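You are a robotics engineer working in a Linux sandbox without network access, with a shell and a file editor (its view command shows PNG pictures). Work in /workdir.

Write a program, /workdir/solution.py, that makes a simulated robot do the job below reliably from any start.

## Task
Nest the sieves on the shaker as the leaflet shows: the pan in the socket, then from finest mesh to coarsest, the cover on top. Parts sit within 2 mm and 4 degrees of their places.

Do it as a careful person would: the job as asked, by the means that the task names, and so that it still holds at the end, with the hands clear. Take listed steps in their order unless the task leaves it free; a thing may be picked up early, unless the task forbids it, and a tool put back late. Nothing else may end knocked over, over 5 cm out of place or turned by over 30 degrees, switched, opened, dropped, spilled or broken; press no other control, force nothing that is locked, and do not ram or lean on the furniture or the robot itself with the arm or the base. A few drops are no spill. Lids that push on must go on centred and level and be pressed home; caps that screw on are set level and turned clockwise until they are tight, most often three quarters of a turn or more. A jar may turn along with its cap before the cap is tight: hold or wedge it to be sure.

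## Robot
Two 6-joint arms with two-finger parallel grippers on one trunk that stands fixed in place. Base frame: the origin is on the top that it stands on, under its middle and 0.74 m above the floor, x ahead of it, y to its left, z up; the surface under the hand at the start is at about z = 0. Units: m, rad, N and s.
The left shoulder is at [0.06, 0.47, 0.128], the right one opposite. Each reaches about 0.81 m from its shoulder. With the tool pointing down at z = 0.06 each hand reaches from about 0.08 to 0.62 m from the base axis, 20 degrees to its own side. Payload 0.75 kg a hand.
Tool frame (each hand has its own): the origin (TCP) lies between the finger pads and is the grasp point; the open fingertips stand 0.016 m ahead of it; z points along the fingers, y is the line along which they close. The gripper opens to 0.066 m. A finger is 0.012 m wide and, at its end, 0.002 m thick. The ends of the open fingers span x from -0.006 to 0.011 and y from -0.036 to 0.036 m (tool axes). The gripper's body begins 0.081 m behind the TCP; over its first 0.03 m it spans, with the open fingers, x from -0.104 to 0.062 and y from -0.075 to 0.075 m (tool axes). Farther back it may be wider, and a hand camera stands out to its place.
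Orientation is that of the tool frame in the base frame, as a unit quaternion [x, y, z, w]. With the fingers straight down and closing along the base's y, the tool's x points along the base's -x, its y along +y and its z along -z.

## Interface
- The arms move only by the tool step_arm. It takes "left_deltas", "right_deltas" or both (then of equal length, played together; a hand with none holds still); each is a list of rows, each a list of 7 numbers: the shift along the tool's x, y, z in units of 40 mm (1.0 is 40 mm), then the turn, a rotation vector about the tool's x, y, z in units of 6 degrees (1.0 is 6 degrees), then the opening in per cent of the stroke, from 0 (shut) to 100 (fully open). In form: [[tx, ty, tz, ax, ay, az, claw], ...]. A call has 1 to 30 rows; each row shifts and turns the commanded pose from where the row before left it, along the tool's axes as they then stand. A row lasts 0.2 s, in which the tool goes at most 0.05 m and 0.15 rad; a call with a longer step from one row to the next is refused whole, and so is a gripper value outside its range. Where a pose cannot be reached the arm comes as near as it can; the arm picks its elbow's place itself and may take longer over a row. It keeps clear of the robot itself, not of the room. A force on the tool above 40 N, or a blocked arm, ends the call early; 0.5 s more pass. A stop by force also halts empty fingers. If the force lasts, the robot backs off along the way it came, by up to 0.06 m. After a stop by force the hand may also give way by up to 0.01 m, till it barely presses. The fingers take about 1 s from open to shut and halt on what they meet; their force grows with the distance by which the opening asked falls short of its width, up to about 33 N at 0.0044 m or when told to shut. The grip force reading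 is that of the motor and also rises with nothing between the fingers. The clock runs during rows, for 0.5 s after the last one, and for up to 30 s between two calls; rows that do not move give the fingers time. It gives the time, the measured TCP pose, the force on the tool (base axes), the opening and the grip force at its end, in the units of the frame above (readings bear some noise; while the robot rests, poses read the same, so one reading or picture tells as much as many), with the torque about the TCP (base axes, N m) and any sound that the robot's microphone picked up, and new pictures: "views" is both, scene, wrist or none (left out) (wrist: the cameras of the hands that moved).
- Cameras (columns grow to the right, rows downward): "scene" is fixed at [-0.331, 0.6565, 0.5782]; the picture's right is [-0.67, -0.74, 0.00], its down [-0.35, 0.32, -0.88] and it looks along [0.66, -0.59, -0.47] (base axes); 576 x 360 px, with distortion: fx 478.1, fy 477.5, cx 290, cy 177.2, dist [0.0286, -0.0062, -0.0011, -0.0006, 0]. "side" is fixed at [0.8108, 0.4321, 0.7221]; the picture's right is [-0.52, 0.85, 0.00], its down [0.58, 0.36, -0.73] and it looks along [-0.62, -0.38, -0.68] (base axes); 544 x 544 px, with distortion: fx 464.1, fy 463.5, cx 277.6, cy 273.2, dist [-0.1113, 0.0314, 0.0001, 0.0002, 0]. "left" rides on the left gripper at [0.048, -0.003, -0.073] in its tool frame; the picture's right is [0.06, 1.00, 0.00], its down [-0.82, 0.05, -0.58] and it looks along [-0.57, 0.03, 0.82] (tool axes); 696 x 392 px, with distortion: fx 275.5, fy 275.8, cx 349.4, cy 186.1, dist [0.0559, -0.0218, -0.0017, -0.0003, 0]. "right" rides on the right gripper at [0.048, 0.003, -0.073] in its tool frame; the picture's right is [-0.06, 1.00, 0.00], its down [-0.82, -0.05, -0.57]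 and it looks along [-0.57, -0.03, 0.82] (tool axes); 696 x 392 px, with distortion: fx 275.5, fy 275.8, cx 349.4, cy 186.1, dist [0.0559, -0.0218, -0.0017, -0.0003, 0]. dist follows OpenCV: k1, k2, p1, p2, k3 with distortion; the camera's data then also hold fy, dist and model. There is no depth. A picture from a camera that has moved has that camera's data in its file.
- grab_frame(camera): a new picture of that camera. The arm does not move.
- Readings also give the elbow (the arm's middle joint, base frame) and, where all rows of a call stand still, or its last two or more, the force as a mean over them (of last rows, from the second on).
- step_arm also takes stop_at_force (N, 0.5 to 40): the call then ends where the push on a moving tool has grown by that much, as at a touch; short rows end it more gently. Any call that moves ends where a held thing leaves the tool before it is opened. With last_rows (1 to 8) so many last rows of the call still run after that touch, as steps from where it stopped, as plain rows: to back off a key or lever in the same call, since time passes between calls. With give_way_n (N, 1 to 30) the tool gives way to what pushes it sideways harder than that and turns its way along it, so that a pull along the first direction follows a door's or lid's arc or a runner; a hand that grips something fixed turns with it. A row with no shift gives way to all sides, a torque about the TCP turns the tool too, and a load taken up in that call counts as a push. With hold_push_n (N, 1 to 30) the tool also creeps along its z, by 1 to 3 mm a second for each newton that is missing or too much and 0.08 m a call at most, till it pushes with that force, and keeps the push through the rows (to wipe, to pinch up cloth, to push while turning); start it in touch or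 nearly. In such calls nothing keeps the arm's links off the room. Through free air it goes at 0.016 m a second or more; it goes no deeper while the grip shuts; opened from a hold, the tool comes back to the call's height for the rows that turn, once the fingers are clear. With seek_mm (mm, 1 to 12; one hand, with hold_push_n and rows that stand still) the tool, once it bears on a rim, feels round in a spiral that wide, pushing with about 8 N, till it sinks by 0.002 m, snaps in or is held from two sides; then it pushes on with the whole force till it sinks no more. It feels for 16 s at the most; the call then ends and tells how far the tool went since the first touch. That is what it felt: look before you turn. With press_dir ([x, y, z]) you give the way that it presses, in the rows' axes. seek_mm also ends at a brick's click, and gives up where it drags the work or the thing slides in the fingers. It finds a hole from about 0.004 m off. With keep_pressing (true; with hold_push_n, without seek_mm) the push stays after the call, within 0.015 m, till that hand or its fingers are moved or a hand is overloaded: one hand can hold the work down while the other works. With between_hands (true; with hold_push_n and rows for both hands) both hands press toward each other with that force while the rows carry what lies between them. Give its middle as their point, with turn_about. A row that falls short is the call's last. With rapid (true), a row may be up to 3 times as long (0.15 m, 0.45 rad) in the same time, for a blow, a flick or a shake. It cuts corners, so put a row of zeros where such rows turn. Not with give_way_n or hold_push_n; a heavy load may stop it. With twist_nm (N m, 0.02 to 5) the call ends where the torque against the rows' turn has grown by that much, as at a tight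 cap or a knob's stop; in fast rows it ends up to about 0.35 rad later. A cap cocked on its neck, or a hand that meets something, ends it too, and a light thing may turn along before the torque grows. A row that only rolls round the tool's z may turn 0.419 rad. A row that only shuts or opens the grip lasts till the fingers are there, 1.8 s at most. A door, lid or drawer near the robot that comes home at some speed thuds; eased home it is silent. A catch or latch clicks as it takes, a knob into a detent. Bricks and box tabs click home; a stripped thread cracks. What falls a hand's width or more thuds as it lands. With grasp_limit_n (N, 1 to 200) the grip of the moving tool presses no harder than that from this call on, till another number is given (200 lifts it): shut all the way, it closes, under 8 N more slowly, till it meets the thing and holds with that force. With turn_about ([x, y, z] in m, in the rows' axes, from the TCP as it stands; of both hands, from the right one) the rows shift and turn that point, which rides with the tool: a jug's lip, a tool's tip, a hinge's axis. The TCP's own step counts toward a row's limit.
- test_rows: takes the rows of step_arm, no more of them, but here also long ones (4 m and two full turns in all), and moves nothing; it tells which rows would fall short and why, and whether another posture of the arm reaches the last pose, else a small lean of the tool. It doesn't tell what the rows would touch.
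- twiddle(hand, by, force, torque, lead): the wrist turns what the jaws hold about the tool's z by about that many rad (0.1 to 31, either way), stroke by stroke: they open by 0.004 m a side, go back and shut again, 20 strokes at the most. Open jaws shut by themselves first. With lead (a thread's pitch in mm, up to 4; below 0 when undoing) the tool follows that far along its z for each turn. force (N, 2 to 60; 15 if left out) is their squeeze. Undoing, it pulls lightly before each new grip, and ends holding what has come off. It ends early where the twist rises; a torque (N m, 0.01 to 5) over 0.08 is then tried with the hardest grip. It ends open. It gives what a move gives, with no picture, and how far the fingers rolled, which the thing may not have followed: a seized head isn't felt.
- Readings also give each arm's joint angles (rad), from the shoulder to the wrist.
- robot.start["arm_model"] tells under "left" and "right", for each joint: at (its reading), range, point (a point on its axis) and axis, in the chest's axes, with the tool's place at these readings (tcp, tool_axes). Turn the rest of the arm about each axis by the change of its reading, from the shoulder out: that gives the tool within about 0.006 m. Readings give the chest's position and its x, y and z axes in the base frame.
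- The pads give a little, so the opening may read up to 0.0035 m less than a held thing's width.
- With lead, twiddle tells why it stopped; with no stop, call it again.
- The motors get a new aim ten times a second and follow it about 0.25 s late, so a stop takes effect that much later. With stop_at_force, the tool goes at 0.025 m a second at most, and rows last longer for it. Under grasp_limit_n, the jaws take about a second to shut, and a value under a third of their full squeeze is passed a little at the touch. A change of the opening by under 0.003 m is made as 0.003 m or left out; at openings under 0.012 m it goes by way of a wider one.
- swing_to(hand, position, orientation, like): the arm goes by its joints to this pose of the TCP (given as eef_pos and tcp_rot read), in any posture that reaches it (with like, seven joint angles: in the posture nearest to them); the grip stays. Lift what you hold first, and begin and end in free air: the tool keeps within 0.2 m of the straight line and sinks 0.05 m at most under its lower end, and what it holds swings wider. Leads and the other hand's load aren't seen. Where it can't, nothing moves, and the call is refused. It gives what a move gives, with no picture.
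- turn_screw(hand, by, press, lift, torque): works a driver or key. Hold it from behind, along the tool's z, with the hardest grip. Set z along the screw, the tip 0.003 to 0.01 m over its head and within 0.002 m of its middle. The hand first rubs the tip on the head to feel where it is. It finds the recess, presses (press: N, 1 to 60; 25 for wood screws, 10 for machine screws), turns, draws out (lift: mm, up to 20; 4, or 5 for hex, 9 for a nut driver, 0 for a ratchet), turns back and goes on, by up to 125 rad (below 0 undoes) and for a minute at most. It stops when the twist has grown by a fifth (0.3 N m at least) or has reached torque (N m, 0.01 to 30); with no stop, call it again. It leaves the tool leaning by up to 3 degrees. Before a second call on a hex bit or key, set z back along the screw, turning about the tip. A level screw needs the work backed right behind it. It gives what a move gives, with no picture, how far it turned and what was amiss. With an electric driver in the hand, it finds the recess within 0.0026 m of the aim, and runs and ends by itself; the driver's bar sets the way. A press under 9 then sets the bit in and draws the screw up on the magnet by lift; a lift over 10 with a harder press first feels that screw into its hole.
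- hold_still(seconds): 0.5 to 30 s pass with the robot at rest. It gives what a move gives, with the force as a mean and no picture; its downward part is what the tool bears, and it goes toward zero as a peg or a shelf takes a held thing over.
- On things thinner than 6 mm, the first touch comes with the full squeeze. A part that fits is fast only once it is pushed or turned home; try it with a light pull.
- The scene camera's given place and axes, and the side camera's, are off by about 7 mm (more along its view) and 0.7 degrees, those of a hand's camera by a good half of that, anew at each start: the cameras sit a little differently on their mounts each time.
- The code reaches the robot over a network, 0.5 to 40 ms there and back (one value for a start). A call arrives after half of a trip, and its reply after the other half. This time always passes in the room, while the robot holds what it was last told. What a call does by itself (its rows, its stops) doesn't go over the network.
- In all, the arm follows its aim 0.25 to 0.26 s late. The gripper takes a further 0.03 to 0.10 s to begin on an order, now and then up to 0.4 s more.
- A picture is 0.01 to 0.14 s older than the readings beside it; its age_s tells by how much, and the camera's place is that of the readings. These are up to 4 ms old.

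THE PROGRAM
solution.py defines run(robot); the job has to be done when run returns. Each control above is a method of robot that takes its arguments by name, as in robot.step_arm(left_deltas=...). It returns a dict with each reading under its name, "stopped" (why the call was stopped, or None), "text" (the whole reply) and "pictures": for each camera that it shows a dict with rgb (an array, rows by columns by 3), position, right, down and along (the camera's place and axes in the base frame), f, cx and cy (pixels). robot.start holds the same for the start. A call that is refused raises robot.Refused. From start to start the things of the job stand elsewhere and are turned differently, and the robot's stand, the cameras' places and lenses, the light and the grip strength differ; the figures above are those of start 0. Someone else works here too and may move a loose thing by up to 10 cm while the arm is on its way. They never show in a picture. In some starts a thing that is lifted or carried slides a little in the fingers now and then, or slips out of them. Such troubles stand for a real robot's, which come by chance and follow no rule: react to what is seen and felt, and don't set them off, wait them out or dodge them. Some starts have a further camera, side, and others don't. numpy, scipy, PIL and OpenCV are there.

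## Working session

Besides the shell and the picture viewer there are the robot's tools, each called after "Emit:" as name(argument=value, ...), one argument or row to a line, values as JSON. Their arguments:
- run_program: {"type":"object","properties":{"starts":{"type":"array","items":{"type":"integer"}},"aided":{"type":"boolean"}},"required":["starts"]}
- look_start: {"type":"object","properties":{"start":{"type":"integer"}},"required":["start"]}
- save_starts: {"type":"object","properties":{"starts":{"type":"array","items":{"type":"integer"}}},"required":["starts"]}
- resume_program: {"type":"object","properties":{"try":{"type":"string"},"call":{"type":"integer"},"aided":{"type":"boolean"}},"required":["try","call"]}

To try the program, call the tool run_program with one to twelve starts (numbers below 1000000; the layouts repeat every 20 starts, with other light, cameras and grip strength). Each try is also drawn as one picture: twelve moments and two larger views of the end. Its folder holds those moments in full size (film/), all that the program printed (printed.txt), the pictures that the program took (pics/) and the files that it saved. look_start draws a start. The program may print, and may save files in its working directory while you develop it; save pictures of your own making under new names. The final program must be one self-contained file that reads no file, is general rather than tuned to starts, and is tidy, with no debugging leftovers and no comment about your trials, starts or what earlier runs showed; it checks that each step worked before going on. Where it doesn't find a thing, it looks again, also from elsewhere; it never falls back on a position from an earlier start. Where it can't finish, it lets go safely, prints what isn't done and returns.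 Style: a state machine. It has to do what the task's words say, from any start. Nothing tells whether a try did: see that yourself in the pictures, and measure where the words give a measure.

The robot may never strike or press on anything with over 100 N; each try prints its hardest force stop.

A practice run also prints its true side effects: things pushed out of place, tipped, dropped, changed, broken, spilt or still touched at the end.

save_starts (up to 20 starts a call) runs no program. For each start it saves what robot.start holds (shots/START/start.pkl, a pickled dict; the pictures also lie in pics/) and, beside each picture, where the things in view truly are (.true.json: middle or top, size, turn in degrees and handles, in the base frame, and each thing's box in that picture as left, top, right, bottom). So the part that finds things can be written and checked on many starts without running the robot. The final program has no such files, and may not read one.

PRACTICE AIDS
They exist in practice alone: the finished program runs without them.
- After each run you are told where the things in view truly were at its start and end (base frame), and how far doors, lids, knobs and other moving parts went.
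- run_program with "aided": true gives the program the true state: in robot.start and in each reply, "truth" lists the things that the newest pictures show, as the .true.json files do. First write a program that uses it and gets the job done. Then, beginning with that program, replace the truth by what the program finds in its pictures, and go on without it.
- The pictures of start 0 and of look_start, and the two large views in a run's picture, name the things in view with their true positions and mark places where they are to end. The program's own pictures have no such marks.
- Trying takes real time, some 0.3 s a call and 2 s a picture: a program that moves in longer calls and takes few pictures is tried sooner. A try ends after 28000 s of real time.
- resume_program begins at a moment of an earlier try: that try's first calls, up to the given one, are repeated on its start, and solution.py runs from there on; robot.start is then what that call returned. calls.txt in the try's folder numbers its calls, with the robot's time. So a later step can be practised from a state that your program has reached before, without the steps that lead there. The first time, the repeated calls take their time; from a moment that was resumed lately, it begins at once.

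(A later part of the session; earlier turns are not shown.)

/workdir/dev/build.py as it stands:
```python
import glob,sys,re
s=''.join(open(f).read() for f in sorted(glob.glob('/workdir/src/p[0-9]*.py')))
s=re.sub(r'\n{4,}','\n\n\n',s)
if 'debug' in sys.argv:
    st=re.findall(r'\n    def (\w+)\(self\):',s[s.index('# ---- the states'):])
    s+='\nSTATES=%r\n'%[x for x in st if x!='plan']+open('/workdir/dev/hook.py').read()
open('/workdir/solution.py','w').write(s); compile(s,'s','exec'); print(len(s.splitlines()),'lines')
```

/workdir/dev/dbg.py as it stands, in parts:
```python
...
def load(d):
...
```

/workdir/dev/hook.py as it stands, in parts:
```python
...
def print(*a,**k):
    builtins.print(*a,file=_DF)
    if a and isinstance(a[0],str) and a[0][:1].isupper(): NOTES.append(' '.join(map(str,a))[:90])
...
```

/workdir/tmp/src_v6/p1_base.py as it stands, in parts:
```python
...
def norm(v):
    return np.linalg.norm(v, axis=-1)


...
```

Emit:
run_program(
  starts=[100,101,102,103,104,105,106,107,108,109,110,111],
)

```text
start 100: the program ran to its end; ended at 618 s after 523 calls; force stops 0; side effects: none; picture: runs/019_start100/film.png
truly, at the start (base frame, m): sieve shaker middle [0.289, -0.052, 0.042], turned -93.0 degrees; receiver pan middle [0.192, -0.315, 0.026], turned -58.0 degrees; purple test sieve middle [0.301, 0.202, 0.026], turned 176.0 degrees; blue test sieve middle [0.34, -0.178, 0.026], turned 6.0 degrees; green test sieve middle [0.211, 0.205, 0.026], turned -144.0 degrees; yellow test sieve middle [0.237, -0.205, 0.026], turned -90.0 degrees; orange test sieve middle [0.175, 0.322, 0.022], turned -109.0 degrees; red test sieve middle [0.349, 0.308, 0.026], turned 0.0 degrees; black test sieve middle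 [0.29, -0.358, 0.022], turned 42.0 degrees; sieve cover middle [0.237, 0.122, 0.024], turned -90.0 degrees; wide sieve board middle [0.28, 0.21, 0.005], turned -90.0 degrees; sieve nest leaflet middle [0.529, 0.206, 0.133], turned -95.0 degrees; short sieve board middle [0.28, -0.25, 0.005], turned -90.0 degrees
truly, at the end (base frame, m): sieve shaker middle [0.289, -0.052, 0.042], turned -93.0 degrees; receiver pan middle [0.289, -0.053, 0.088], turned -45.0 degrees; purple test sieve middle [0.289, -0.053, 0.112], turned 107.0 degrees; blue test sieve middle [0.289, -0.052, 0.136], turned -28.0 degrees; green test sieve middle [0.289, -0.053, 0.16], turned -120.0 degrees; yellow test sieve middle [0.289, -0.053, 0.184], turned -85.0 degrees; orange test sieve middle [0.289, -0.052, 0.208], turned -13.0 degrees; red test sieve middle [0.289, -0.053, 0.232], turned -8.0 degrees; black test sieve middle [0.289, -0.053, 0.256], turned 60.0 degrees; sieve cover middle [0.289, -0.053, 0.278], turned -63.0 degrees; short sieve board middle [0.28, -0.25, 0.005], turned -90.0 degrees; wide sieve board middle [0.28, 0.21, 0.005], turned -90.0 degrees; sieve nest leaflet middle [0.529, 0.206, 0.133], turned -95.0 degrees
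truly, parts that move: brown sample box front wall turns from 90 (shut) to 0 (open) degrees: -0 at the start, -0 to -0 on the way, -0 at the end; brown sample box right front ear turns from 90 (shut) to 0 (open) degrees: -0 at the start, -0 to -0 on the way, -0 at the end

start 101: the program ran to its end; ended at 627 s after 547 calls; force stops 0; side effects: none; picture: runs/019_start101/film.png
truly, at the start (base frame, m): sieve shaker middle [0.301, -0.048, 0.042], turned -86.0 degrees; receiver pan middle [0.246, -0.306, 0.026], turned -81.0 degrees; purple test sieve middle [0.314, 0.205, 0.026], turned -92.0 degrees; blue test sieve middle [0.271, -0.192, 0.026], turned -158.0 degrees; green test sieve middle [0.303, 0.293, 0.026], turned -71.0 degrees; yellow test sieve middle [0.186, -0.221, 0.026], turned -142.0 degrees; orange test sieve middle [0.311, 0.118, 0.026], turned -92.0 degrees; red test sieve middle [0.212, 0.228, 0.026], turned 94.0 degrees; black test sieve middle [0.343, -0.321, 0.026], turned -45.0 degrees; sieve cover middle [0.225, 0.12, 0.024], turned -92.0 degrees; short sieve board middle [0.282, -0.255, 0.005], turned -81.0 degrees; wide sieve board middle [0.271, 0.207, 0.005], turned -92.0 degrees; sieve nest leaflet middle [0.527, 0.187, 0.133], turned -94.0 degrees
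truly, at the end (base frame, m): sieve shaker middle [0.301, -0.048, 0.042], turned -86.0 degrees; receiver pan middle [0.301, -0.048, 0.088], turned -51.0 degrees; purple test sieve middle [0.301, -0.048, 0.112], turned -101.0 degrees; blue test sieve middle [0.301, -0.048, 0.136], turned -151.0 degrees; green test sieve middle [0.301, -0.048, 0.16], turned -71.0 degrees; yellow test sieve middle [0.301, -0.048, 0.184], turned -144.0 degrees; orange test sieve middle [0.302, -0.048, 0.208], turned -133.0 degrees; red test sieve middle [0.301, -0.048, 0.232], turned 116.0 degrees; black test sieve middle [0.302, -0.048, 0.256], turned -32.0 degrees; sieve cover middle [0.301, -0.048, 0.278], turned -63.0 degrees; short sieve board middle [0.282, -0.255, 0.005], turned -81.0 degrees; wide sieve board middle [0.271, 0.207, 0.005], turned -92.0 degrees; sieve nest leaflet middle [0.527, 0.187, 0.133], turned -94.0 degrees

start 102: the program ran to its end; ended at 662 s after 574 calls; force stops 0; side effects: none; picture: runs/019_start102/film.png
truly, at the start (base frame, m): sieve shaker middle [0.286, -0.077, 0.042], turned 5.0 degrees; receiver pan middle [0.287, -0.346, 0.026], turned -103.0 degrees; purple test sieve middle [0.436, 0.181, 0.022], turned -119.0 degrees; blue test sieve middle [0.421, -0.295, 0.026], turned -20.0 degrees; green test sieve middle [0.396, 0.272, 0.026], turned 166.0 degrees; yellow test sieve middle [0.337, -0.276, 0.026], turned 7.0 degrees; orange test sieve middle [0.434, 0.086, 0.022], turned -147.0 degrees; red test sieve middle [0.281, 0.112, 0.026], turned -96.0 degrees; black test sieve middle [0.37, -0.365, 0.026], turned -103.0 degrees; sieve cover middle [0.3, 0.274, 0.024], turned -147.0 degrees; wide sieve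 board middle [0.33, 0.16, 0.005], turned -90.0 degrees; sieve nest leaflet middle [0.609, 0.146, 0.133], turned -88.0 degrees; short sieve board middle [0.338, -0.312, 0.005], turned -103.0 degrees
truly, at the end (base frame, m): sieve shaker middle [0.286, -0.077, 0.042], turned 5.0 degrees; receiver pan middle [0.286, -0.077, 0.088], turned -74.0 degrees; purple test sieve middle [0.286, -0.077, 0.112], turned -149.0 degrees; blue test sieve middle [0.286, -0.077, 0.136], turned 25.0 degrees; green test sieve middle [0.286, -0.077, 0.16], turned 100.0 degrees; yellow test sieve middle [0.286, -0.078, 0.184], turned 30.0 degrees; orange test sieve middle [0.286, -0.078, 0.208], turned 179.0 degrees; red test sieve middle [0.286, -0.077, 0.232], turned -77.0 degrees; black test sieve middle [0.286, -0.077, 0.256], turned -62.0 degrees; sieve cover middle [0.286, -0.078, 0.278], turned -146.0 degrees; short sieve board middle [0.338, -0.312, 0.005], turned -103.0 degrees; wide sieve board middle [0.33, 0.16, 0.005], turned -90.0 degrees

start 103: the program ran to its end; ended at 729 s after 594 calls; force stops 0; side effects: none; picture: runs/019_start103/film.png
truly, at the start (base frame, m): sieve shaker middle [0.293, -0.103, 0.042], turned -88.0 degrees; receiver pan middle [0.243, -0.387, 0.026], turned -81.0 degrees; purple test sieve middle [0.367, 0.242, 0.026], turned -151.0 degrees; blue test sieve middle [0.32, -0.24, 0.026], turned 171.0 degrees; green test sieve middle [0.174, 0.249, 0.022], turned 114.0 degrees; yellow test sieve middle [0.208, -0.251, 0.026], turned -90.0 degrees; orange test sieve middle [0.364, 0.074, 0.026], turned -115.0 degrees; red test sieve middle [0.237, 0.16, 0.026], turned -90.0 degrees; black test sieve middle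 [0.334, -0.364, 0.026], turned -166.0 degrees; sieve cover middle [0.255, 0.069, 0.024], turned 149.0 degrees; wide sieve board middle [0.28, 0.16, 0.005], turned -90.0 degrees; short sieve board middle [0.28, -0.3, 0.005], turned -90.0 degrees; sieve nest leaflet middle [0.564, 0.162, 0.133], turned -91.0 degrees
truly, at the end (base frame, m): sieve shaker middle [0.293, -0.103, 0.042], turned -88.0 degrees; receiver pan middle [0.294, -0.103, 0.088], turned -48.0 degrees; purple test sieve middle [0.294, -0.103, 0.112], turned -151.0 degrees; blue test sieve middle [0.293, -0.104, 0.136], turned 147.0 degrees; green test sieve middle [0.294, -0.104, 0.16], turned 160.0 degrees; yellow test sieve middle [0.294, -0.103, 0.184], turned -88.0 degrees; orange test sieve middle [0.294, -0.103, 0.208], turned -104.0 degrees; red test sieve middle [0.294, -0.104, 0.232], turned -67.0 degrees; black test sieve middle [0.294, -0.104, 0.256], turned -130.0 degrees; sieve cover middle [0.294, -0.104, 0.278], turned 173.0 degrees; short sieve board middle [0.28, -0.3, 0.005], turned -90.0 degrees; wide sieve board middle [0.28, 0.16, 0.005], turned -90.0 degrees; sieve nest leaflet middle [0.564, 0.162, 0.133], turned -91.0 degrees
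A move ended early: stopped in row 8 (right hand): the held thing left the tool; the commanded pose is now the measured one
The pan part has left the fingers.

start 104: the program ran to its end; ended at 772 s after 718 calls; force stops 0; side effects: none; picture: runs/019_start104/film.png
truly, at the start (base frame, m): sieve shaker middle [0.35, -0.09, 0.042], turned -90.0 degrees; receiver pan middle [0.258, -0.37, 0.026], turned -30.0 degrees; purple test sieve middle [0.436, 0.2, 0.022], turned 16.0 degrees; blue test sieve middle [0.389, -0.321, 0.026], turned -110.0 degrees; green test sieve middle [0.265, 0.27, 0.026], turned -43.0 degrees; yellow test sieve middle [0.26, -0.237, 0.022], turned 170.0 degrees; orange test sieve middle [0.398, 0.094, 0.026], turned 123.0 degrees; red test sieve middle [0.284, 0.174, 0.026], turned 101.0 degrees; black test sieve middle [0.344, -0.405, 0.026], turned 152.0 degrees; sieve cover middle [0.287, 0.072, 0.024], turned -90.0 degrees; wide sieve board middle [0.33, 0.16, 0.005], turned -90.0 degrees; short sieve board middle [0.334, -0.339, 0.005], turned -100.0 degrees; sieve nest leaflet middle [0.602, 0.188, 0.133], turned -90.0 degrees
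truly, at the end (base frame, m): sieve shaker middle [0.35, -0.09, 0.042], turned -90.0 degrees; receiver pan middle [0.35, -0.09, 0.088], turned -23.0 degrees; purple test sieve middle [0.35, -0.091, 0.112], turned -21.0 degrees; blue test sieve middle [0.351, -0.091, 0.136], turned -82.0 degrees; green test sieve middle [0.351, -0.092, 0.16], turned -30.0 degrees; yellow test sieve middle [0.351, -0.092, 0.184], turned 139.0 degrees; orange test sieve middle [0.351, -0.091, 0.208], turned 138.0 degrees; red test sieve middle [0.351, -0.091, 0.232], turned 121.0 degrees; black test sieve middle [0.35, -0.091, 0.256], turned 172.0 degrees; sieve cover middle [0.351, -0.091, 0.278], turned -62.0 degrees; short sieve board middle [0.334, -0.339, 0.005], turned -100.0 degrees; wide sieve board middle [0.33, 0.16, 0.005], turned -90.0 degrees; sieve nest leaflet middle [0.602, 0.188, 0.133], turned -90.0 degrees

start 105: the program ran to its end; ended at 604 s after 526 calls; force stops 0; side effects: none; picture: runs/019_start105/film.png
truly, at the start (base frame, m): sieve shaker middle [0.35, -0.09, 0.042], turned -90.0 degrees; receiver pan middle [0.255, -0.346, 0.026], turned 142.0 degrees; purple test sieve middle [0.441, 0.16, 0.021], turned 177.0 degrees; blue test sieve middle [0.409, -0.264, 0.026], turned 53.0 degrees; green test sieve middle [0.27, 0.229, 0.026], turned -99.0 degrees; yellow test sieve middle [0.255, -0.231, 0.026], turned -149.0 degrees; orange test sieve middle [0.354, 0.141, 0.026], turned -1.0 degrees; red test sieve middle [0.372, 0.262, 0.026], turned 28.0 degrees; black test sieve middle [0.424, -0.389, 0.023], turned -86.0 degrees; sieve cover middle [0.266, 0.093, 0.024], turned 50.0 degrees; wide sieve board middle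 [0.33, 0.16, 0.005], turned -90.0 degrees; sieve nest leaflet middle [0.59, 0.226, 0.133], turned -88.0 degrees; short sieve board middle [0.333, -0.308, 0.005], turned -94.0 degrees
truly, at the end (base frame, m): sieve shaker middle [0.35, -0.09, 0.042], turned -90.0 degrees; receiver pan middle [0.35, -0.09, 0.088], turned 157.0 degrees; purple test sieve middle [0.35, -0.09, 0.112], turned 143.0 degrees; blue test sieve middle [0.351, -0.089, 0.136], turned 71.0 degrees; green test sieve middle [0.35, -0.089, 0.16], turned -82.0 degrees; yellow test sieve middle [0.351, -0.09, 0.184], turned -144.0 degrees; orange test sieve middle [0.35, -0.09, 0.208], turned -54.0 degrees; red test sieve middle [0.35, -0.09, 0.232], turned 29.0 degrees; black test sieve middle [0.35, -0.091, 0.256], turned -34.0 degrees; sieve cover middle [0.35, -0.091, 0.278], turned 79.0 degrees; short sieve board middle [0.332, -0.308, 0.005], turned -94.0 degrees; wide sieve board middle [0.33, 0.16, 0.005], turned -90.0 degrees; sieve nest leaflet middle [0.59, 0.226, 0.133], turned -88.0 degrees

start 106: the program ran to its end; ended at 602 s after 530 calls; force stops 0; side effects: none; picture: runs/019_start106/film.png
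truly, at the start (base frame, m): sieve shaker middle [0.242, -0.041, 0.042], turned 105.0 degrees; receiver pan middle [0.211, -0.324, 0.026], turned 0.0 degrees; purple test sieve middle [0.394, 0.167, 0.017], turned -4.0 degrees; blue test sieve middle [0.323, -0.23, 0.026], turned -86.0 degrees; green test sieve middle [0.184, 0.284, 0.024], turned -135.0 degrees; yellow test sieve middle [0.181, -0.236, 0.023], turned -12.0 degrees; orange test sieve middle [0.319, 0.131, 0.026], turned -92.0 degrees; red test sieve middle [0.351, 0.3, 0.026], turned 34.0 degrees; black test sieve middle [0.329, -0.319, 0.026], turned -86.0 degrees; sieve cover middle [0.217, 0.159, 0.024], turned -104.0 degrees; wide sieve board middle [0.279, 0.221, 0.005], turned -92.0 degrees; short sieve board middle [0.283, -0.277, 0.005], turned -86.0 degrees; sieve nest leaflet middle [0.556, 0.203, 0.133], turned -87.0 degrees
truly, at the end (base frame, m): sieve shaker middle [0.242, -0.041, 0.042], turned 105.0 degrees; receiver pan middle [0.242, -0.041, 0.088], turned 23.0 degrees; purple test sieve middle [0.242, -0.042, 0.112], turned -62.0 degrees; blue test sieve middle [0.242, -0.041, 0.136], turned -61.0 degrees; green test sieve middle [0.242, -0.041, 0.16], turned 140.0 degrees; yellow test sieve middle [0.242, -0.041, 0.184], turned 12.0 degrees; orange test sieve middle [0.242, -0.041, 0.208], turned -129.0 degrees; red test sieve middle [0.242, -0.041, 0.232], turned 24.0 degrees; black test sieve middle [0.242, -0.041, 0.256], turned -28.0 degrees; sieve cover middle [0.242, -0.041, 0.278], turned -82.0 degrees; short sieve board middle [0.283, -0.277, 0.005], turned -86.0 degrees; wide sieve board middle [0.276, 0.221, 0.005], turned -92.0 degrees; sieve nest leaflet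 middle [0.556, 0.203, 0.133], turned -87.0 degrees

start 107: the program ran to its end; ended at 647 s after 554 calls; force stops 0; side effects: none; picture: runs/019_start107/film.png
truly, at the start (base frame, m): sieve shaker middle [0.3, -0.04, 0.042], turned -90.0 degrees; receiver pan middle [0.209, -0.302, 0.026], turned -64.0 degrees; purple test sieve middle [0.356, 0.312, 0.026], turned 21.0 degrees; blue test sieve middle [0.324, -0.23, 0.026], turned -96.0 degrees; green test sieve middle [0.388, 0.21, 0.021], turned -138.0 degrees; yellow test sieve middle [0.189, -0.178, 0.022], turned 24.0 degrees; orange test sieve middle [0.346, 0.118, 0.026], turned 180.0 degrees; red test sieve middle [0.291, 0.205, 0.026], turned 26.0 degrees; black test sieve middle [0.315, -0.319, 0.026], turned -96.0 degrees; sieve cover middle [0.237, 0.122, 0.024], turned -90.0 degrees; sieve nest leaflet middle [0.543, 0.262, 0.133], turned -91.0 degrees; wide sieve board middle [0.28, 0.21, 0.005], turned -90.0 degrees; short sieve board middle [0.276, -0.27, 0.005], turned -96.0 degrees
truly, at the end (base frame, m): sieve shaker middle [0.3, -0.04, 0.042], turned -90.0 degrees; receiver pan middle [0.3, -0.04, 0.088], turned -15.0 degrees; purple test sieve middle [0.3, -0.04, 0.112], turned 5.0 degrees; blue test sieve middle [0.301, -0.04, 0.136], turned -77.0 degrees; green test sieve middle [0.301, -0.04, 0.16], turned -172.0 degrees; yellow test sieve middle [0.301, -0.04, 0.184], turned -13.0 degrees; orange test sieve middle [0.301, -0.04, 0.208], turned -165.0 degrees; red test sieve middle [0.301, -0.04, 0.232], turned 39.0 degrees; black test sieve middle [0.301, -0.039, 0.256], turned -46.0 degrees; sieve cover middle [0.301, -0.04, 0.278], turned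 -62.0 degrees; short sieve board middle [0.276, -0.27, 0.005], turned -96.0 degrees; wide sieve board middle [0.28, 0.21, 0.005], turned -90.0 degrees; sieve nest leaflet middle [0.543, 0.262, 0.133], turned -91.0 degrees
A move ended early: stopped in row 8 (left hand): the held thing left the tool; the commanded pose is now the measured one
The red part has left the fingers.

start 108: the program ran to its end; ended at 624 s after 535 calls; force stops 0; side effects: none; picture: runs/019_start108/film.png
truly, at the start (base frame, m): sieve shaker middle [0.296, -0.052, 0.042], turned -90.0 degrees; receiver pan middle [0.201, -0.287, 0.026], turned 37.0 degrees; purple test sieve middle [0.166, 0.301, 0.022], turned -33.0 degrees; blue test sieve middle [0.333, -0.191, 0.026], turned 87.0 degrees; green test sieve middle [0.313, 0.302, 0.026], turned 129.0 degrees; yellow test sieve middle [0.237, -0.205, 0.026], turned -90.0 degrees; orange test sieve middle [0.312, 0.129, 0.026], turned -91.0 degrees; red test sieve middle [0.227, 0.218, 0.026], turned -91.0 degrees; black test sieve middle [0.359, -0.342, 0.022], turned -167.0 degrees; sieve cover middle [0.226, 0.13, 0.024], turned -91.0 degrees; sieve nest leaflet middle [0.505, 0.224, 0.133], turned -88.0 degrees; wide sieve board middle [0.27, 0.217, 0.005], turned -91.0 degrees; short sieve board middle [0.28, -0.25, 0.005], turned -90.0 degrees
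truly, at the end (base frame, m): sieve shaker middle [0.296, -0.052, 0.042], turned -90.0 degrees; receiver pan middle [0.295, -0.052, 0.088], turned 45.0 degrees; purple test sieve middle [0.295, -0.052, 0.112], turned 63.0 degrees; blue test sieve middle [0.296, -0.052, 0.136], turned 73.0 degrees; green test sieve middle [0.296, -0.051, 0.16], turned 126.0 degrees; yellow test sieve middle [0.296, -0.052, 0.184], turned -85.0 degrees; orange test sieve middle [0.296, -0.052, 0.208], turned -133.0 degrees; red test sieve middle [0.296, -0.052, 0.232], turned -70.0 degrees; black test sieve middle [0.296, -0.052, 0.256], turned -79.0 degrees; sieve cover middle [0.296, -0.052, 0.278], turned -62.0 degrees; short sieve board middle [0.28, -0.25, 0.005], turned -90.0 degrees; wide sieve board middle [0.27, 0.217, 0.005], turned -91.0 degrees; sieve nest leaflet middle [0.505, 0.224, 0.133], turned -88.0 degrees

start 109: the program ran to its end; ended at 686 s after 591 calls; force stops 0; side effects: none; picture: runs/019_start109/film.png
truly, at the start (base frame, m): sieve shaker middle [0.284, -0.028, 0.042], turned 101.0 degrees; receiver pan middle [0.232, -0.297, 0.024], turned 161.0 degrees; purple test sieve middle [0.446, 0.231, 0.017], turned 106.0 degrees; blue test sieve middle [0.426, -0.149, 0.021], turned 56.0 degrees; green test sieve middle [0.246, 0.298, 0.026], turned 150.0 degrees; yellow test sieve middle [0.266, -0.179, 0.026], turned 2.0 degrees; orange test sieve middle [0.373, 0.122, 0.026], turned -90.0 degrees; red test sieve middle [0.342, 0.217, 0.026], turned -12.0 degrees; black test sieve middle [0.356, -0.281, 0.026], turned 86.0 degrees; sieve cover middle [0.287, 0.122, 0.024], turned -90.0 degrees; short sieve board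 middle [0.33, -0.25, 0.005], turned -90.0 degrees; wide sieve board middle [0.33, 0.21, 0.005], turned -90.0 degrees; sieve nest leaflet middle [0.608, 0.214, 0.133], turned -89.0 degrees
truly, at the end (base frame, m): sieve shaker middle [0.284, -0.028, 0.042], turned 101.0 degrees; receiver pan middle [0.284, -0.029, 0.088], turned -161.0 degrees; purple test sieve middle [0.284, -0.029, 0.112], turned 71.0 degrees; blue test sieve middle [0.284, -0.028, 0.136], turned 77.0 degrees; green test sieve middle [0.284, -0.028, 0.16], turned 148.0 degrees; yellow test sieve middle [0.284, -0.028, 0.184], turned 11.0 degrees; orange test sieve middle [0.284, -0.028, 0.208], turned -127.0 degrees; red test sieve middle [0.284, -0.028, 0.232], turned -5.0 degrees; black test sieve middle [0.284, -0.028, 0.256], turned 137.0 degrees; sieve cover middle [0.284, -0.028, 0.278], turned -69.0 degrees; short sieve board middle [0.33, -0.25, 0.005], turned -90.0 degrees; wide sieve board middle [0.326, 0.21, 0.005], turned -89.0 degrees; sieve nest leaflet middle [0.608, 0.214, 0.133], turned -89.0 degrees
A move ended early: stopped in row 5 (right hand): the held thing left the tool; the commanded pose is now the measured one
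The black part has left the fingers.

start 110: the program ran to its end; ended at 842 s after 685 calls; force stops 0; side effects: none; picture: runs/019_start110/film.png
truly, at the start (base frame, m): sieve shaker middle [0.345, -0.092, 0.042], turned -95.0 degrees; receiver pan middle [0.282, -0.376, 0.026], turned 82.0 degrees; purple test sieve middle [0.378, 0.18, 0.026], turned -74.0 degrees; blue test sieve middle [0.431, -0.242, 0.023], turned 122.0 degrees; green test sieve middle [0.263, 0.231, 0.026], turned -60.0 degrees; yellow test sieve middle [0.25, -0.236, 0.026], turned -49.0 degrees; orange test sieve middle [0.39, 0.077, 0.026], turned -88.0 degrees; red test sieve middle [0.397, 0.265, 0.026], turned -160.0 degrees; black test sieve middle [0.369, -0.357, 0.026], turned 22.0 degrees; sieve cover middle [0.287, 0.082, 0.024], turned -155.0 degrees; wide sieve board middle [0.344, 0.163, 0.005], turned -88.0 degrees; sieve nest leaflet middle [0.572, 0.148, 0.133], turned -87.0 degrees; short sieve board middle [0.33, -0.3, 0.005], turned -90.0 degrees
truly, at the end (base frame, m): sieve shaker middle [0.345, -0.092, 0.042], turned -95.0 degrees; receiver pan middle [0.346, -0.092, 0.088], turned 123.0 degrees; purple test sieve middle [0.345, -0.092, 0.112], turned -125.0 degrees; blue test sieve middle [0.346, -0.092, 0.136], turned 146.0 degrees; green test sieve middle [0.346, -0.092, 0.16], turned -47.0 degrees; yellow test sieve middle [0.345, -0.092, 0.184], turned -70.0 degrees; orange test sieve middle [0.346, -0.092, 0.208], turned -73.0 degrees; red test sieve middle [0.346, -0.092, 0.232], turned -163.0 degrees; black test sieve middle [0.345, -0.092, 0.256], turned 25.0 degrees; sieve cover middle [0.346, -0.092, 0.278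], turned -129.0 degrees; short sieve board middle [0.329, -0.3, 0.005], turned -90.0 degrees; wide sieve board middle [0.344, 0.163, 0.005], turned -88.0 degrees; sieve nest leaflet middle [0.572, 0.148, 0.133], turned -87.0 degrees
A move ended early: stopped in row 9 (left hand): the held thing left the tool; the commanded pose is now the measured one
The green part has left the fingers.
A move ended early: stopped in row 8 (right hand): the held thing left the tool; the commanded pose is now the measured one
The yellow part has left the fingers.

start 111: the program ran to its end; ended at 620 s after 540 calls; force stops 0; side effects: none; picture: runs/019_start111/film.png
truly, at the start (base frame, m): sieve shaker middle [0.34, -0.039, 0.042], turned 106.0 degrees; receiver pan middle [0.283, -0.333, 0.026], turned -179.0 degrees; purple test sieve middle [0.39, 0.249, 0.026], turned 31.0 degrees; blue test sieve middle [0.349, -0.207, 0.026], turned 0.0 degrees; green test sieve middle [0.229, 0.289, 0.023], turned -97.0 degrees; yellow test sieve middle [0.257, -0.253, 0.026], turned 84.0 degrees; orange test sieve middle [0.409, 0.115, 0.026], turned 47.0 degrees; red test sieve middle [0.287, 0.21, 0.026], turned -90.0 degrees; black test sieve middle [0.378, -0.305, 0.026], turned -94.0 degrees; sieve cover middle [0.287, 0.122, 0.024], turned -90.0 degrees; wide sieve board middle [0.33, 0.21, 0.005], turned -90.0 degrees; short sieve board middle [0.338, -0.257, 0.005], turned -94.0 degrees; sieve nest leaflet middle [0.581, 0.259, 0.133], turned -92.0 degrees
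truly, at the end (base frame, m): sieve shaker middle [0.34, -0.039, 0.042], turned 106.0 degrees; receiver pan middle [0.34, -0.04, 0.088], turned -172.0 degrees; purple test sieve middle [0.34, -0.039, 0.112], turned 13.0 degrees; blue test sieve middle [0.34, -0.04, 0.136], turned 55.0 degrees; green test sieve middle [0.34, -0.04, 0.16], turned -169.0 degrees; yellow test sieve middle [0.34, -0.04, 0.184], turned 93.0 degrees; orange test sieve middle [0.34, -0.041, 0.208], turned 50.0 degrees; red test sieve middle [0.341, -0.04, 0.232], turned -72.0 degrees; black test sieve middle [0.341, -0.04, 0.256], turned -35.0 degrees; sieve cover middle [0.34, -0.04, 0.278], turned -64.0 degrees; short sieve board middle [0.338, -0.257, 0.005], turned -94.0 degrees; wide sieve board middle [0.33, 0.21, 0.005], turned -90.0 degrees; sieve nest leaflet middle [0.581, 0.259, 0.133], turned -92.0 degrees
```

```bash
cd /workdir; ls runs/019_start104 runs/019_start104/film; ls runs/019_start104/pics | wc -l; ls runs/019_start104/pics | tail -4; cat runs/019_start104/printed.txt; tail -3 runs/019_start104/calls.txt | cut -c1-300; grep -c grab runs/019_start1*/calls.txt
```

```text
runs/019_start104:
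calls.txt
film
film.png
pics
printed.txt
solution.py

runs/019_start104/film:
00_0s.png
01_44s.png
02_87s.png
03_113s.png
04_142s.png
05_179s.png
06_247s.png
07_312s.png
08_389s.png
09_481s.png
10_664s.png
11_772s.png
244
762_left.json
762_left.png
765_right.json
765_right.png
716 769.6 s step_arm
717 769.6 s grab_frame
718 772.4 s step_arm
runs/019_start100/calls.txt:96
runs/019_start101/calls.txt:102
runs/019_start102/calls.txt:102
runs/019_start103/calls.txt:108
runs/019_start104/calls.txt:118
runs/019_start105/calls.txt:94
runs/019_start106/calls.txt:94
runs/019_start107/calls.txt:101
runs/019_start108/calls.txt:94
runs/019_start109/calls.txt:107
runs/019_start110/calls.txt:121
runs/019_start111/calls.txt:96
```

View /workdir/runs/019_start104/film.png

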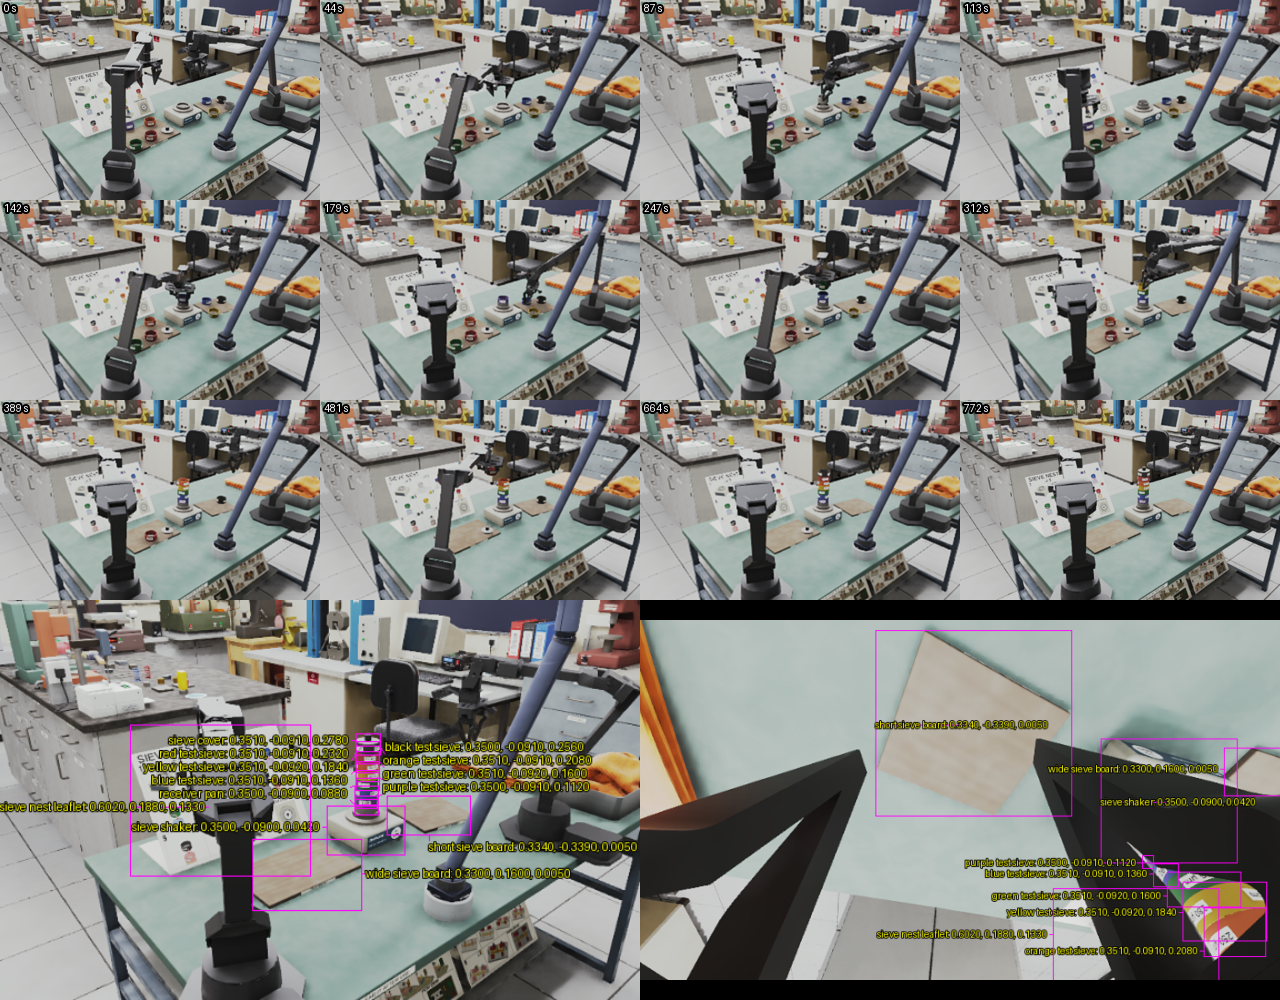

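```bash
cd /workdir && python3 dev/build.py debug
```

```text
1507 lines
```

Emit:
run_program(
  starts=[104,111],
  aided=true,
)

```text
start 104: the program ran to its end; ended at 389 s after 264 calls; force stops 0; side effects: none; picture: runs/020_start104/film.png
truly, at the start (base frame, m): sieve shaker middle [0.35, -0.09, 0.042], turned -90.0 degrees; receiver pan middle [0.258, -0.37, 0.026], turned -30.0 degrees; purple test sieve middle [0.436, 0.2, 0.022], turned 16.0 degrees; blue test sieve middle [0.389, -0.321, 0.026], turned -110.0 degrees; green test sieve middle [0.265, 0.27, 0.026], turned -43.0 degrees; yellow test sieve middle [0.26, -0.237, 0.022], turned 170.0 degrees; orange test sieve middle [0.398, 0.094, 0.026], turned 123.0 degrees; red test sieve middle [0.284, 0.174, 0.026], turned 101.0 degrees; black test sieve middle [0.344, -0.405, 0.026], turned 152.0 degrees; sieve cover middle [0.287, 0.072, 0.024], turned -90.0 degrees; wide sieve board middle [0.33, 0.16, 0.005], turned -90.0 degrees; short sieve board middle [0.334, -0.339, 0.005], turned -100.0 degrees; sieve nest leaflet middle [0.602, 0.188, 0.133], turned -90.0 degrees
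truly, at the end (base frame, m): sieve shaker middle [0.35, -0.09, 0.042], turned -90.0 degrees; receiver pan middle [0.351, -0.09, 0.088], turned -23.0 degrees; purple test sieve middle [0.35, -0.09, 0.112], turned -21.0 degrees; blue test sieve middle [0.35, -0.089, 0.136], turned -82.0 degrees; green test sieve middle [0.324, 0.254, 0.039], turned -43.0 degrees; yellow test sieve middle [0.26, -0.237, 0.022], turned 170.0 degrees; orange test sieve middle [0.398, 0.094, 0.026], turned 123.0 degrees; red test sieve middle [0.284, 0.174, 0.026], turned 101.0 degrees; black test sieve middle [0.344, -0.405, 0.026], turned 152.0 degrees; sieve cover middle [0.287, 0.072, 0.024], turned -90.0 degrees; short sieve board middle [0.334, -0.339, 0.005], turned -100.0 degrees; wide sieve board middle [0.33, 0.16, 0.005], turned -90.0 degrees; sieve nest leaflet middle [0.602, 0.188, 0.133], turned -90.0 degrees
END level 3 pics 58 cpu 105 {'search': 2, 'retry': 1, 'recover': 1, 'lost': 1, 'withdraw': 1} ['A move ended early: stopped in row 12 (left hand): the held thing left the tool; the comma', 'The green part has left the fingers.', 'Not nested: green, yellow, orange, red, black, cover'] gauges [0.4, 0.7]

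start 111: the program ran to its end; ended at 611 s after 540 calls; force stops 0; side effects: none; picture: runs/020_start111/film.png
truly, at the start (base frame, m): sieve shaker middle [0.34, -0.039, 0.042], turned 106.0 degrees; receiver pan middle [0.283, -0.333, 0.026], turned -179.0 degrees; purple test sieve middle [0.39, 0.249, 0.026], turned 31.0 degrees; blue test sieve middle [0.349, -0.207, 0.026], turned 0.0 degrees; green test sieve middle [0.229, 0.289, 0.023], turned -97.0 degrees; yellow test sieve middle [0.257, -0.253, 0.026], turned 84.0 degrees; orange test sieve middle [0.409, 0.115, 0.026], turned 47.0 degrees; red test sieve middle [0.287, 0.21, 0.026], turned -90.0 degrees; black test sieve middle [0.378, -0.305, 0.026], turned -94.0 degrees; sieve cover middle [0.287, 0.122, 0.024], turned -90.0 degrees; wide sieve board middle [0.33, 0.21, 0.005], turned -90.0 degrees; short sieve board middle [0.338, -0.257, 0.005], turned -94.0 degrees; sieve nest leaflet middle [0.581, 0.259, 0.133], turned -92.0 degrees
truly, at the end (base frame, m): sieve shaker middle [0.34, -0.039, 0.042], turned 106.0 degrees; receiver pan middle [0.34, -0.04, 0.088], turned -173.0 degrees; purple test sieve middle [0.34, -0.039, 0.112], turned 13.0 degrees; blue test sieve middle [0.341, -0.039, 0.136], turned 13.0 degrees; green test sieve middle [0.34, -0.04, 0.16], turned -169.0 degrees; yellow test sieve middle [0.34, -0.04, 0.184], turned 94.0 degrees; orange test sieve middle [0.34, -0.039, 0.208], turned 51.0 degrees; red test sieve middle [0.34, -0.04, 0.232], turned -72.0 degrees; black test sieve middle [0.34, -0.041, 0.256], turned -35.0 degrees; sieve cover middle [0.34, -0.04, 0.278], turned -64.0 degrees; short sieve board middle [0.338, -0.257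, 0.005], turned -94.0 degrees; wide sieve board middle [0.33, 0.21, 0.005], turned -90.0 degrees; sieve nest leaflet middle [0.581, 0.259, 0.133], turned -92.0 degrees
END level 9 pics 94 cpu 53 {} [] gauges [0.3, 1.2, 0.5, 0.3, 0.7, 0.6, 0.1, 1.2]
```

```bash
cd /workdir; ls runs | tail -3; grep -v nudge runs/020_start104/debug.txt | sed -n '/> grip green/,$p' | cut -c1-150 | head -40; grep "gauge " runs/020_start111/debug.txt | grep -v '^>'; grep -n "" runs/020_start104/calls.txt | sed -n '195,225p' | cut -d: -f2 | tr '\n' ';'
```

```text
019_start111
020_start104
020_start111
> grip green left try 1
   opening 0.057
> lift green left try 1
   fit#37 pic42 SIEVE m0.74 s0.73 d [ 0.  -0.   0.5] tilt [ 1.3 -0.9] tool [-2.4  0.3  0.1]
> carry green left try 1
A move ended early: stopped in row 12 (left hand): the held thing left the tool; the commanded pose is now the measured one
> recover green left try 1
> lost green left try 2
The green part has left the fingers.
> withdraw green left try 2
> search green left try 2
     travel 1 to [315.8 204.2 243.9] short [-0.9  0.7 -4.5]
   scan pic 43 {'red': 0.81, 'orange': 0.68} True
     travel 1 to [290.1 118.9 243.9] short [-0.5  1.  -5.1]
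   scan pic 44 {'red': 0.88, 'orange': 0.66, 'cover': 0.87} True
     travel 1 to [284.6 294.7 243.9] short [ 2.1 -3.7 -8.8]
   scan pic 45 {'orange': 0.69} True
     travel 1 to [409.2 141.4 237. ] short [ 0.6  1.6 -6.8]
   scan pic 46 {'orange': 0.8} True
     travel 1 to [431.8 291.  243.9] short [  4.6  -4.2 -18.7]
   scan pic 47 {'cover': 0.81} True
     travel 1 to [146.9 121.1 243.9] short [  2.4  -5.2 -13.7]
   scan pic 48 {'red': 0.72} True
     travel 1 to [142.7 300.  243.9] short [-0.6 -4.1 -4.3]
   scan pic 49 {'red': 0.72, 'cover': 0.82} True
     travel 1 to [250. 380. 250.] short [ 0.2 -1.  -6.5]
     travel 1 to [ 291.9 -119.   245.1] short [ 0.3 -3.7 -3.7]
   scan pic 50 {'orange': 0.7, 'cover': 0.8} True
     travel 1 to [ 410.8 -142.1  238.3] short [-2.1 -2.8 -6.2]
   scan pic 51 {'cover': 0.81} True
     travel 1 to [ 148.7 -120.6  245.1] short [ 2.7  3.1 -9.4]
   scan pic 52 {'cover': 0.85} True
     travel 1 to [ 287.4 -266.4  245.1] short [ 0.7  1.4 -8.7]
   scan pic 53 {'black': 0.73, 'yellow': 0.77} True
     travel 1 to [ 434.  -263.1  245.1] short [-2.4 -2.1 -6.8]
   scan pic 54 {} True
     travel 1 to [ 145.6 -270.2  245.1] short [ 1.5 -0.  -1.9]
   scan pic 55 {'black': 0.7, 'yellow': 0.76} True
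     travel 1 to [ 280.8 -427.6  245.1] short [-4.  -1.5 -4.1]
   scan pic 56 {'black': 0.68, 'yellow': 0.75} True
   gauge purple [ 0.3 -0.1] true [0. 0.]
   gauge blue [0.8 0.9] true [1. 1.]
   gauge green [ 0.4 -0.3] true [ 0. -1.]
   gauge yellow [-0.2 -0.2] true [ 0. -1.]
   gauge orange [-0.6  0.2] true [0. 0.]
   gauge red [ 0.6 -0.2] true [ 1. -1.]
   gauge black [0.  0.1] true [0. 0.]
   gauge cover [-0.  -1.2] true [ 0. -1.]
195 225.2 s grab_frame;196 227.9 s step_arm;197 227.9 s grab_frame;198 230.7 s step_arm;199 234.6 s step_arm;200 234.6 s grab_frame;201 238.0 s step_arm;202 238.0 s grab_frame;203 246.1 s step_arm;204 246.1 s grab_frame;205 247.4 s step_arm;206 248.1 s step_arm;207 248.8 s step_arm;208 249.6 s step_arm;209 250.3 s step_arm;210 251.0 s step_arm;211 251.8 s step_arm;212 252.5 s step_arm;213 253.3 s step_arm;214 254.0 s step_arm;215 254.0 s grab_frame;216 254.9 s step_arm;217 255.7 s step_arm;218 256.4 s step_arm;219 257.1 s step_arm;220 257.8 s step_arm;221 258.9 s step_arm;222 261.0 s step_arm;223 261.0 s grab_frame;224 264.6 s step_arm;225 266.4 s step_arm;
```

View /workdir/runs/020_start104/film.png

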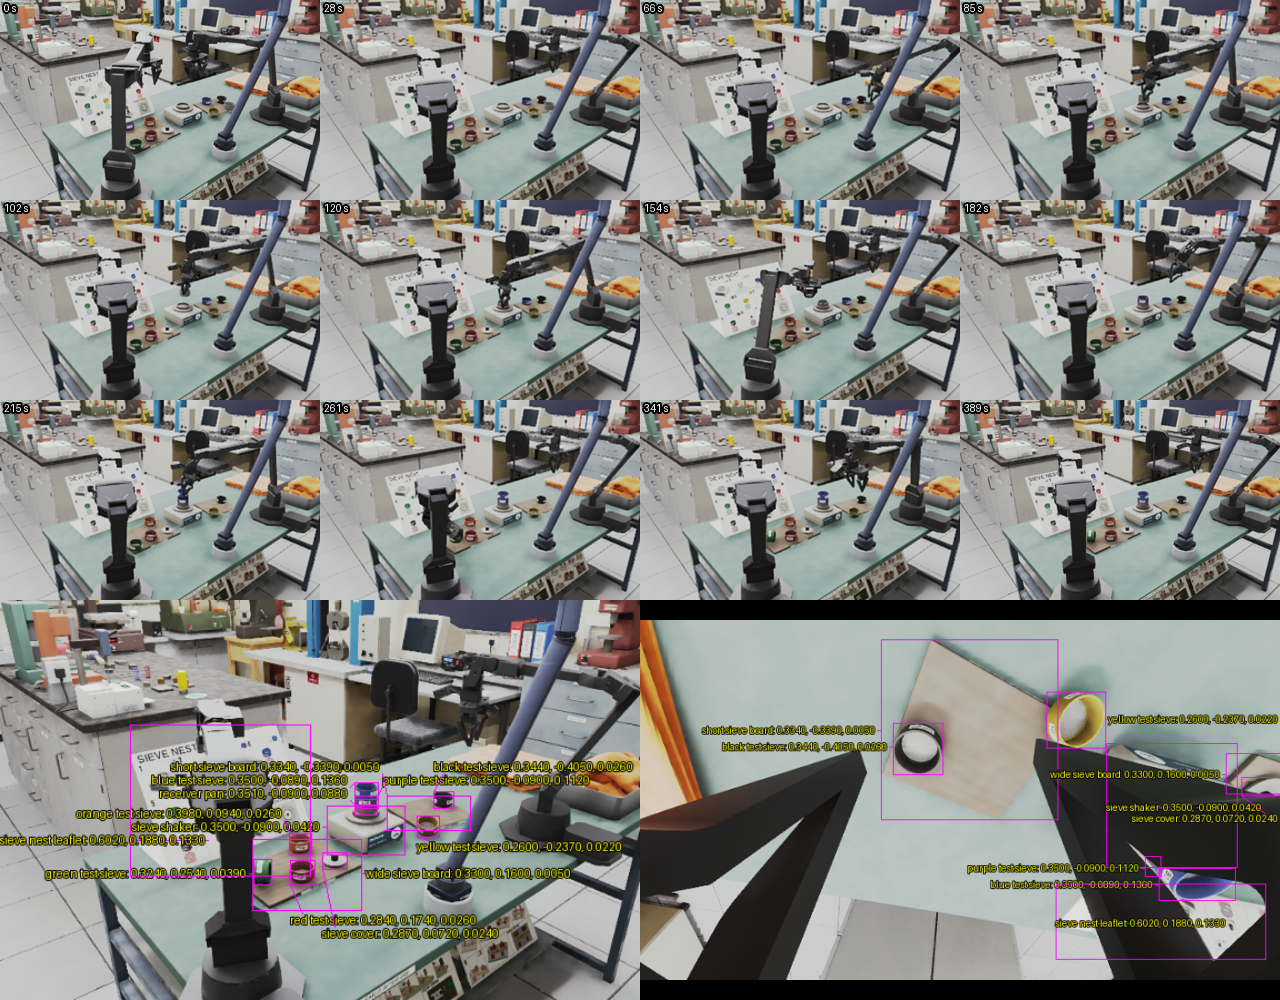

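```bash
cd /workdir && cat > dev/drift.py <<'E'
import pickle,glob,sys,numpy as np
np.set_printoptions(precision=2,suppress=True,linewidth=200)
N=("pan","purple","blue","green","yellow","orange","red","black","cover")
E=[];Fin=[];Mv=[];G=[]
for run in sorted(sum([glob.glob(a) for a in sys.argv[1:]],[])):
    L=pickle.load(open(run+'/log.pkl','rb')); T={}
    for t in L['truth']: T.update(t)
    g={x['name']:x for x in L.get('gauge',[]) if x['true'] is not None}
    if 'cover' not in g: continue
    fin=np.array([(np.array(T[n]['centre'])-T['shaker']['centre'])[:2]*1000 for n in N[1:]])
    at=np.array([g[n]['true'] for n in N[1:]]); ga=np.array([g[n]['astray'][:2]*1000 for n in N[1:]])
    E.append(ga-at);Fin.append(fin);Mv.append(fin-at);G.append(ga)
    print(run[5:],'err mean',(ga-at).mean(0),'sd',(ga-at).std(0),'max fin %.1f'%np.linalg.norm(fin,axis=1).max(),'moved',[(n,m.round().astype(int).tolist()) for n,m in zip(N[1:],fin-at) if abs(m).max()>.5])
E,Fin,Mv,G=map(np.array,(E,Fin,Mv,G))
print('err mean by level',E.mean(0).T); print('err sd by level',E.std(0).T); print('within-run sd',(E-E.mean(1,keepdims=True)).std((0,1))*np.sqrt(8/7))
print('gauge sd',G.std(0).T); print('final mean',Fin.mean(0).T); print('final sd',Fin.std(0).T)
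E
python3 dev/drift.py 'runs/017*' 'runs/018*' 'runs/020*'; python3 - <<'E'
import pickle
L=pickle.load(open('/workdir/runs/020_start104/log.pkl','rb'))
print(L['truth'][42].get('green'))
E
```

```text
017_start13 err mean [-0.14  0.32] sd [0.26 0.32] max fin 1.4 moved [('purple', [0, -1]), ('blue', [1, -1]), ('green', [0, 1]), ('orange', [1, -1]), ('black', [0, -1])]
017_start14 err mean [-0.22  0.1 ] sd [0.36 0.22] max fin 1.4 moved [('blue', [1, 0]), ('orange', [0, -1]), ('black', [0, -1])]
017_start16 err mean [-0.29  0.18] sd [0.26 0.34] max fin 1.4 moved [('purple', [-1, 0]), ('blue', [1, -1]), ('green', [0, 1]), ('orange', [-1, 0]), ('red', [0, 1]), ('black', [1, -1])]
017_start20 err mean [-0.12  0.1 ] sd [0.31 0.35] max fin 1.4 moved [('purple', [0, -1]), ('blue', [1, 0]), ('yellow', [-1, 0])]
017_start25 err mean [-0.18  0.1 ] sd [0.23 0.2 ] max fin 1.0 moved [('blue', [1, 0]), ('orange', [-1, 0]), ('black', [-1, 0])]
017_start31 err mean [0.2  0.57] sd [0.27 0.22] max fin 1.4 moved [('blue', [-1, 0])]
017_start37 err mean [-0.34 -0.28] sd [0.21 0.33] max fin 1.4 moved [('purple', [-1, 2]), ('blue', [0, 1]), ('green', [-1, 1]), ('orange', [1, 0]), ('red', [0, 1]), ('black', [-1, -1])]
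017_start39 err mean [ 0.13 -0.36] sd [0.27 0.17] max fin 1.0 moved [('blue', [1, 0]), ('orange', [1, 0]), ('red', [1, 1])]
018_start41 err mean [-0.    0.01] sd [0.37 0.29] max fin 1.4 moved [('purple', [1, 0]), ('blue', [-1, -2]), ('green', [0, 1]), ('orange', [1, 0]), ('red', [-1, 0]), ('black', [-2, -1])]
018_start42 err mean [-0.19  0.62] sd [0.26 0.3 ] max fin 1.0 moved [('purple', [1, 1]), ('blue', [-1, 0]), ('green', [0, 1]), ('yellow', [-1, -1]), ('orange', [1, 0]), ('red', [1, 0]), ('black', [-1, 1])]
018_start43 err mean [-0.89  0.64] sd [0.26 0.24] max fin 1.4 moved [('blue', [-1, 0]), ('yellow', [-1, 0]), ('black', [-1, -1])]
018_start44 err mean [-0.15  0.32] sd [0.31 0.19] max fin 1.4 moved [('black', [0, 1])]
018_start46 err mean [ 0.02 -0.23] sd [0.42 0.38] max fin 1.0 moved [('blue', [0, -1]), ('green', [0, 1]), ('red', [1, 0])]
018_start47 err mean [-0.09  0.08] sd [0.23 0.32] max fin 1.0 moved [('purple', [-1, 0]), ('orange', [0, -1])]
018_start48 err mean [0.02 0.09] sd [0.28 0.24] max fin 1.4 moved [('purple', [1, 1]), ('green', [0, 1]), ('orange', [0, -1]), ('black', [0, -2])]
018_start49 err mean [-0.27  0.05] sd [0.44 0.27] max fin 1.0 moved [('purple', [1, 0]), ('blue', [0, -1]), ('black', [0, -1])]
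018_start50 err mean [-0.25  0.02] sd [0.31 0.28] max fin 1.4 moved [('red', [0, 1])]
018_start52 err mean [-0.2 -0.4] sd [0.28 0.22] max fin 1.0 moved [('purple', [1, 1]), ('blue', [0, -1]), ('green', [0, 1]), ('yellow', [0, -1]), ('orange', [1, 0])]
018_start55 err mean [0.11 0.08] sd [0.31 0.21] max fin 1.0 moved [('purple', [1, 1]), ('green', [1, 1]), ('red', [2, 0])]
018_start58 err mean [-0.36  0.37] sd [0.32 0.39] max fin 1.4 moved [('blue', [-1, 0]), ('green', [1, 0]), ('yellow', [-1, 0]), ('orange', [0, 1]), ('red', [1, 0]), ('black', [0, -1])]
020_start111 err mean [-0.08  0.28] sd [0.33 0.4 ] max fin 2.0 moved [('blue', [0, -1]), ('red', [-1, 0]), ('black', [0, -2])]
err mean by level [[-0.03 -0.1  -0.06 -0.18 -0.23 -0.24 -0.15 -0.28]
 [ 0.1   0.04  0.13  0.2   0.19  0.15  0.14  0.06]]
err sd by level [[0.41 0.39 0.31 0.32 0.4  0.42 0.31 0.37]
 [0.29 0.42 0.41 0.47 0.32 0.51 0.34 0.41]]
within-run sd [0.33 0.31]
gauge sd [[0.44 0.52 0.41 0.4  0.45 0.54 0.4  0.44]
 [0.55 0.46 0.48 0.43 0.25 0.53 0.42 0.5 ]]
final mean [[ 0.43  0.43  0.33  0.24  0.29  0.33  0.19  0.14]
 [-0.14 -0.19 -0.1  -0.1  -0.33 -0.19 -0.33 -0.38]]
final sd [[0.58 0.58 0.47 0.43 0.55 0.47 0.5  0.47]
 [0.64 0.59 0.68 0.68 0.47 0.66 0.71 0.58]]
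{'name': 'green test sieve', 'centre': [0.324, 0.254, 0.039], 'size': [0.058, 0.058, 0.031], 'yaw': -43.0, 'tilt': 90, 'foot_top_z': [-0.001, 0.079]}
```

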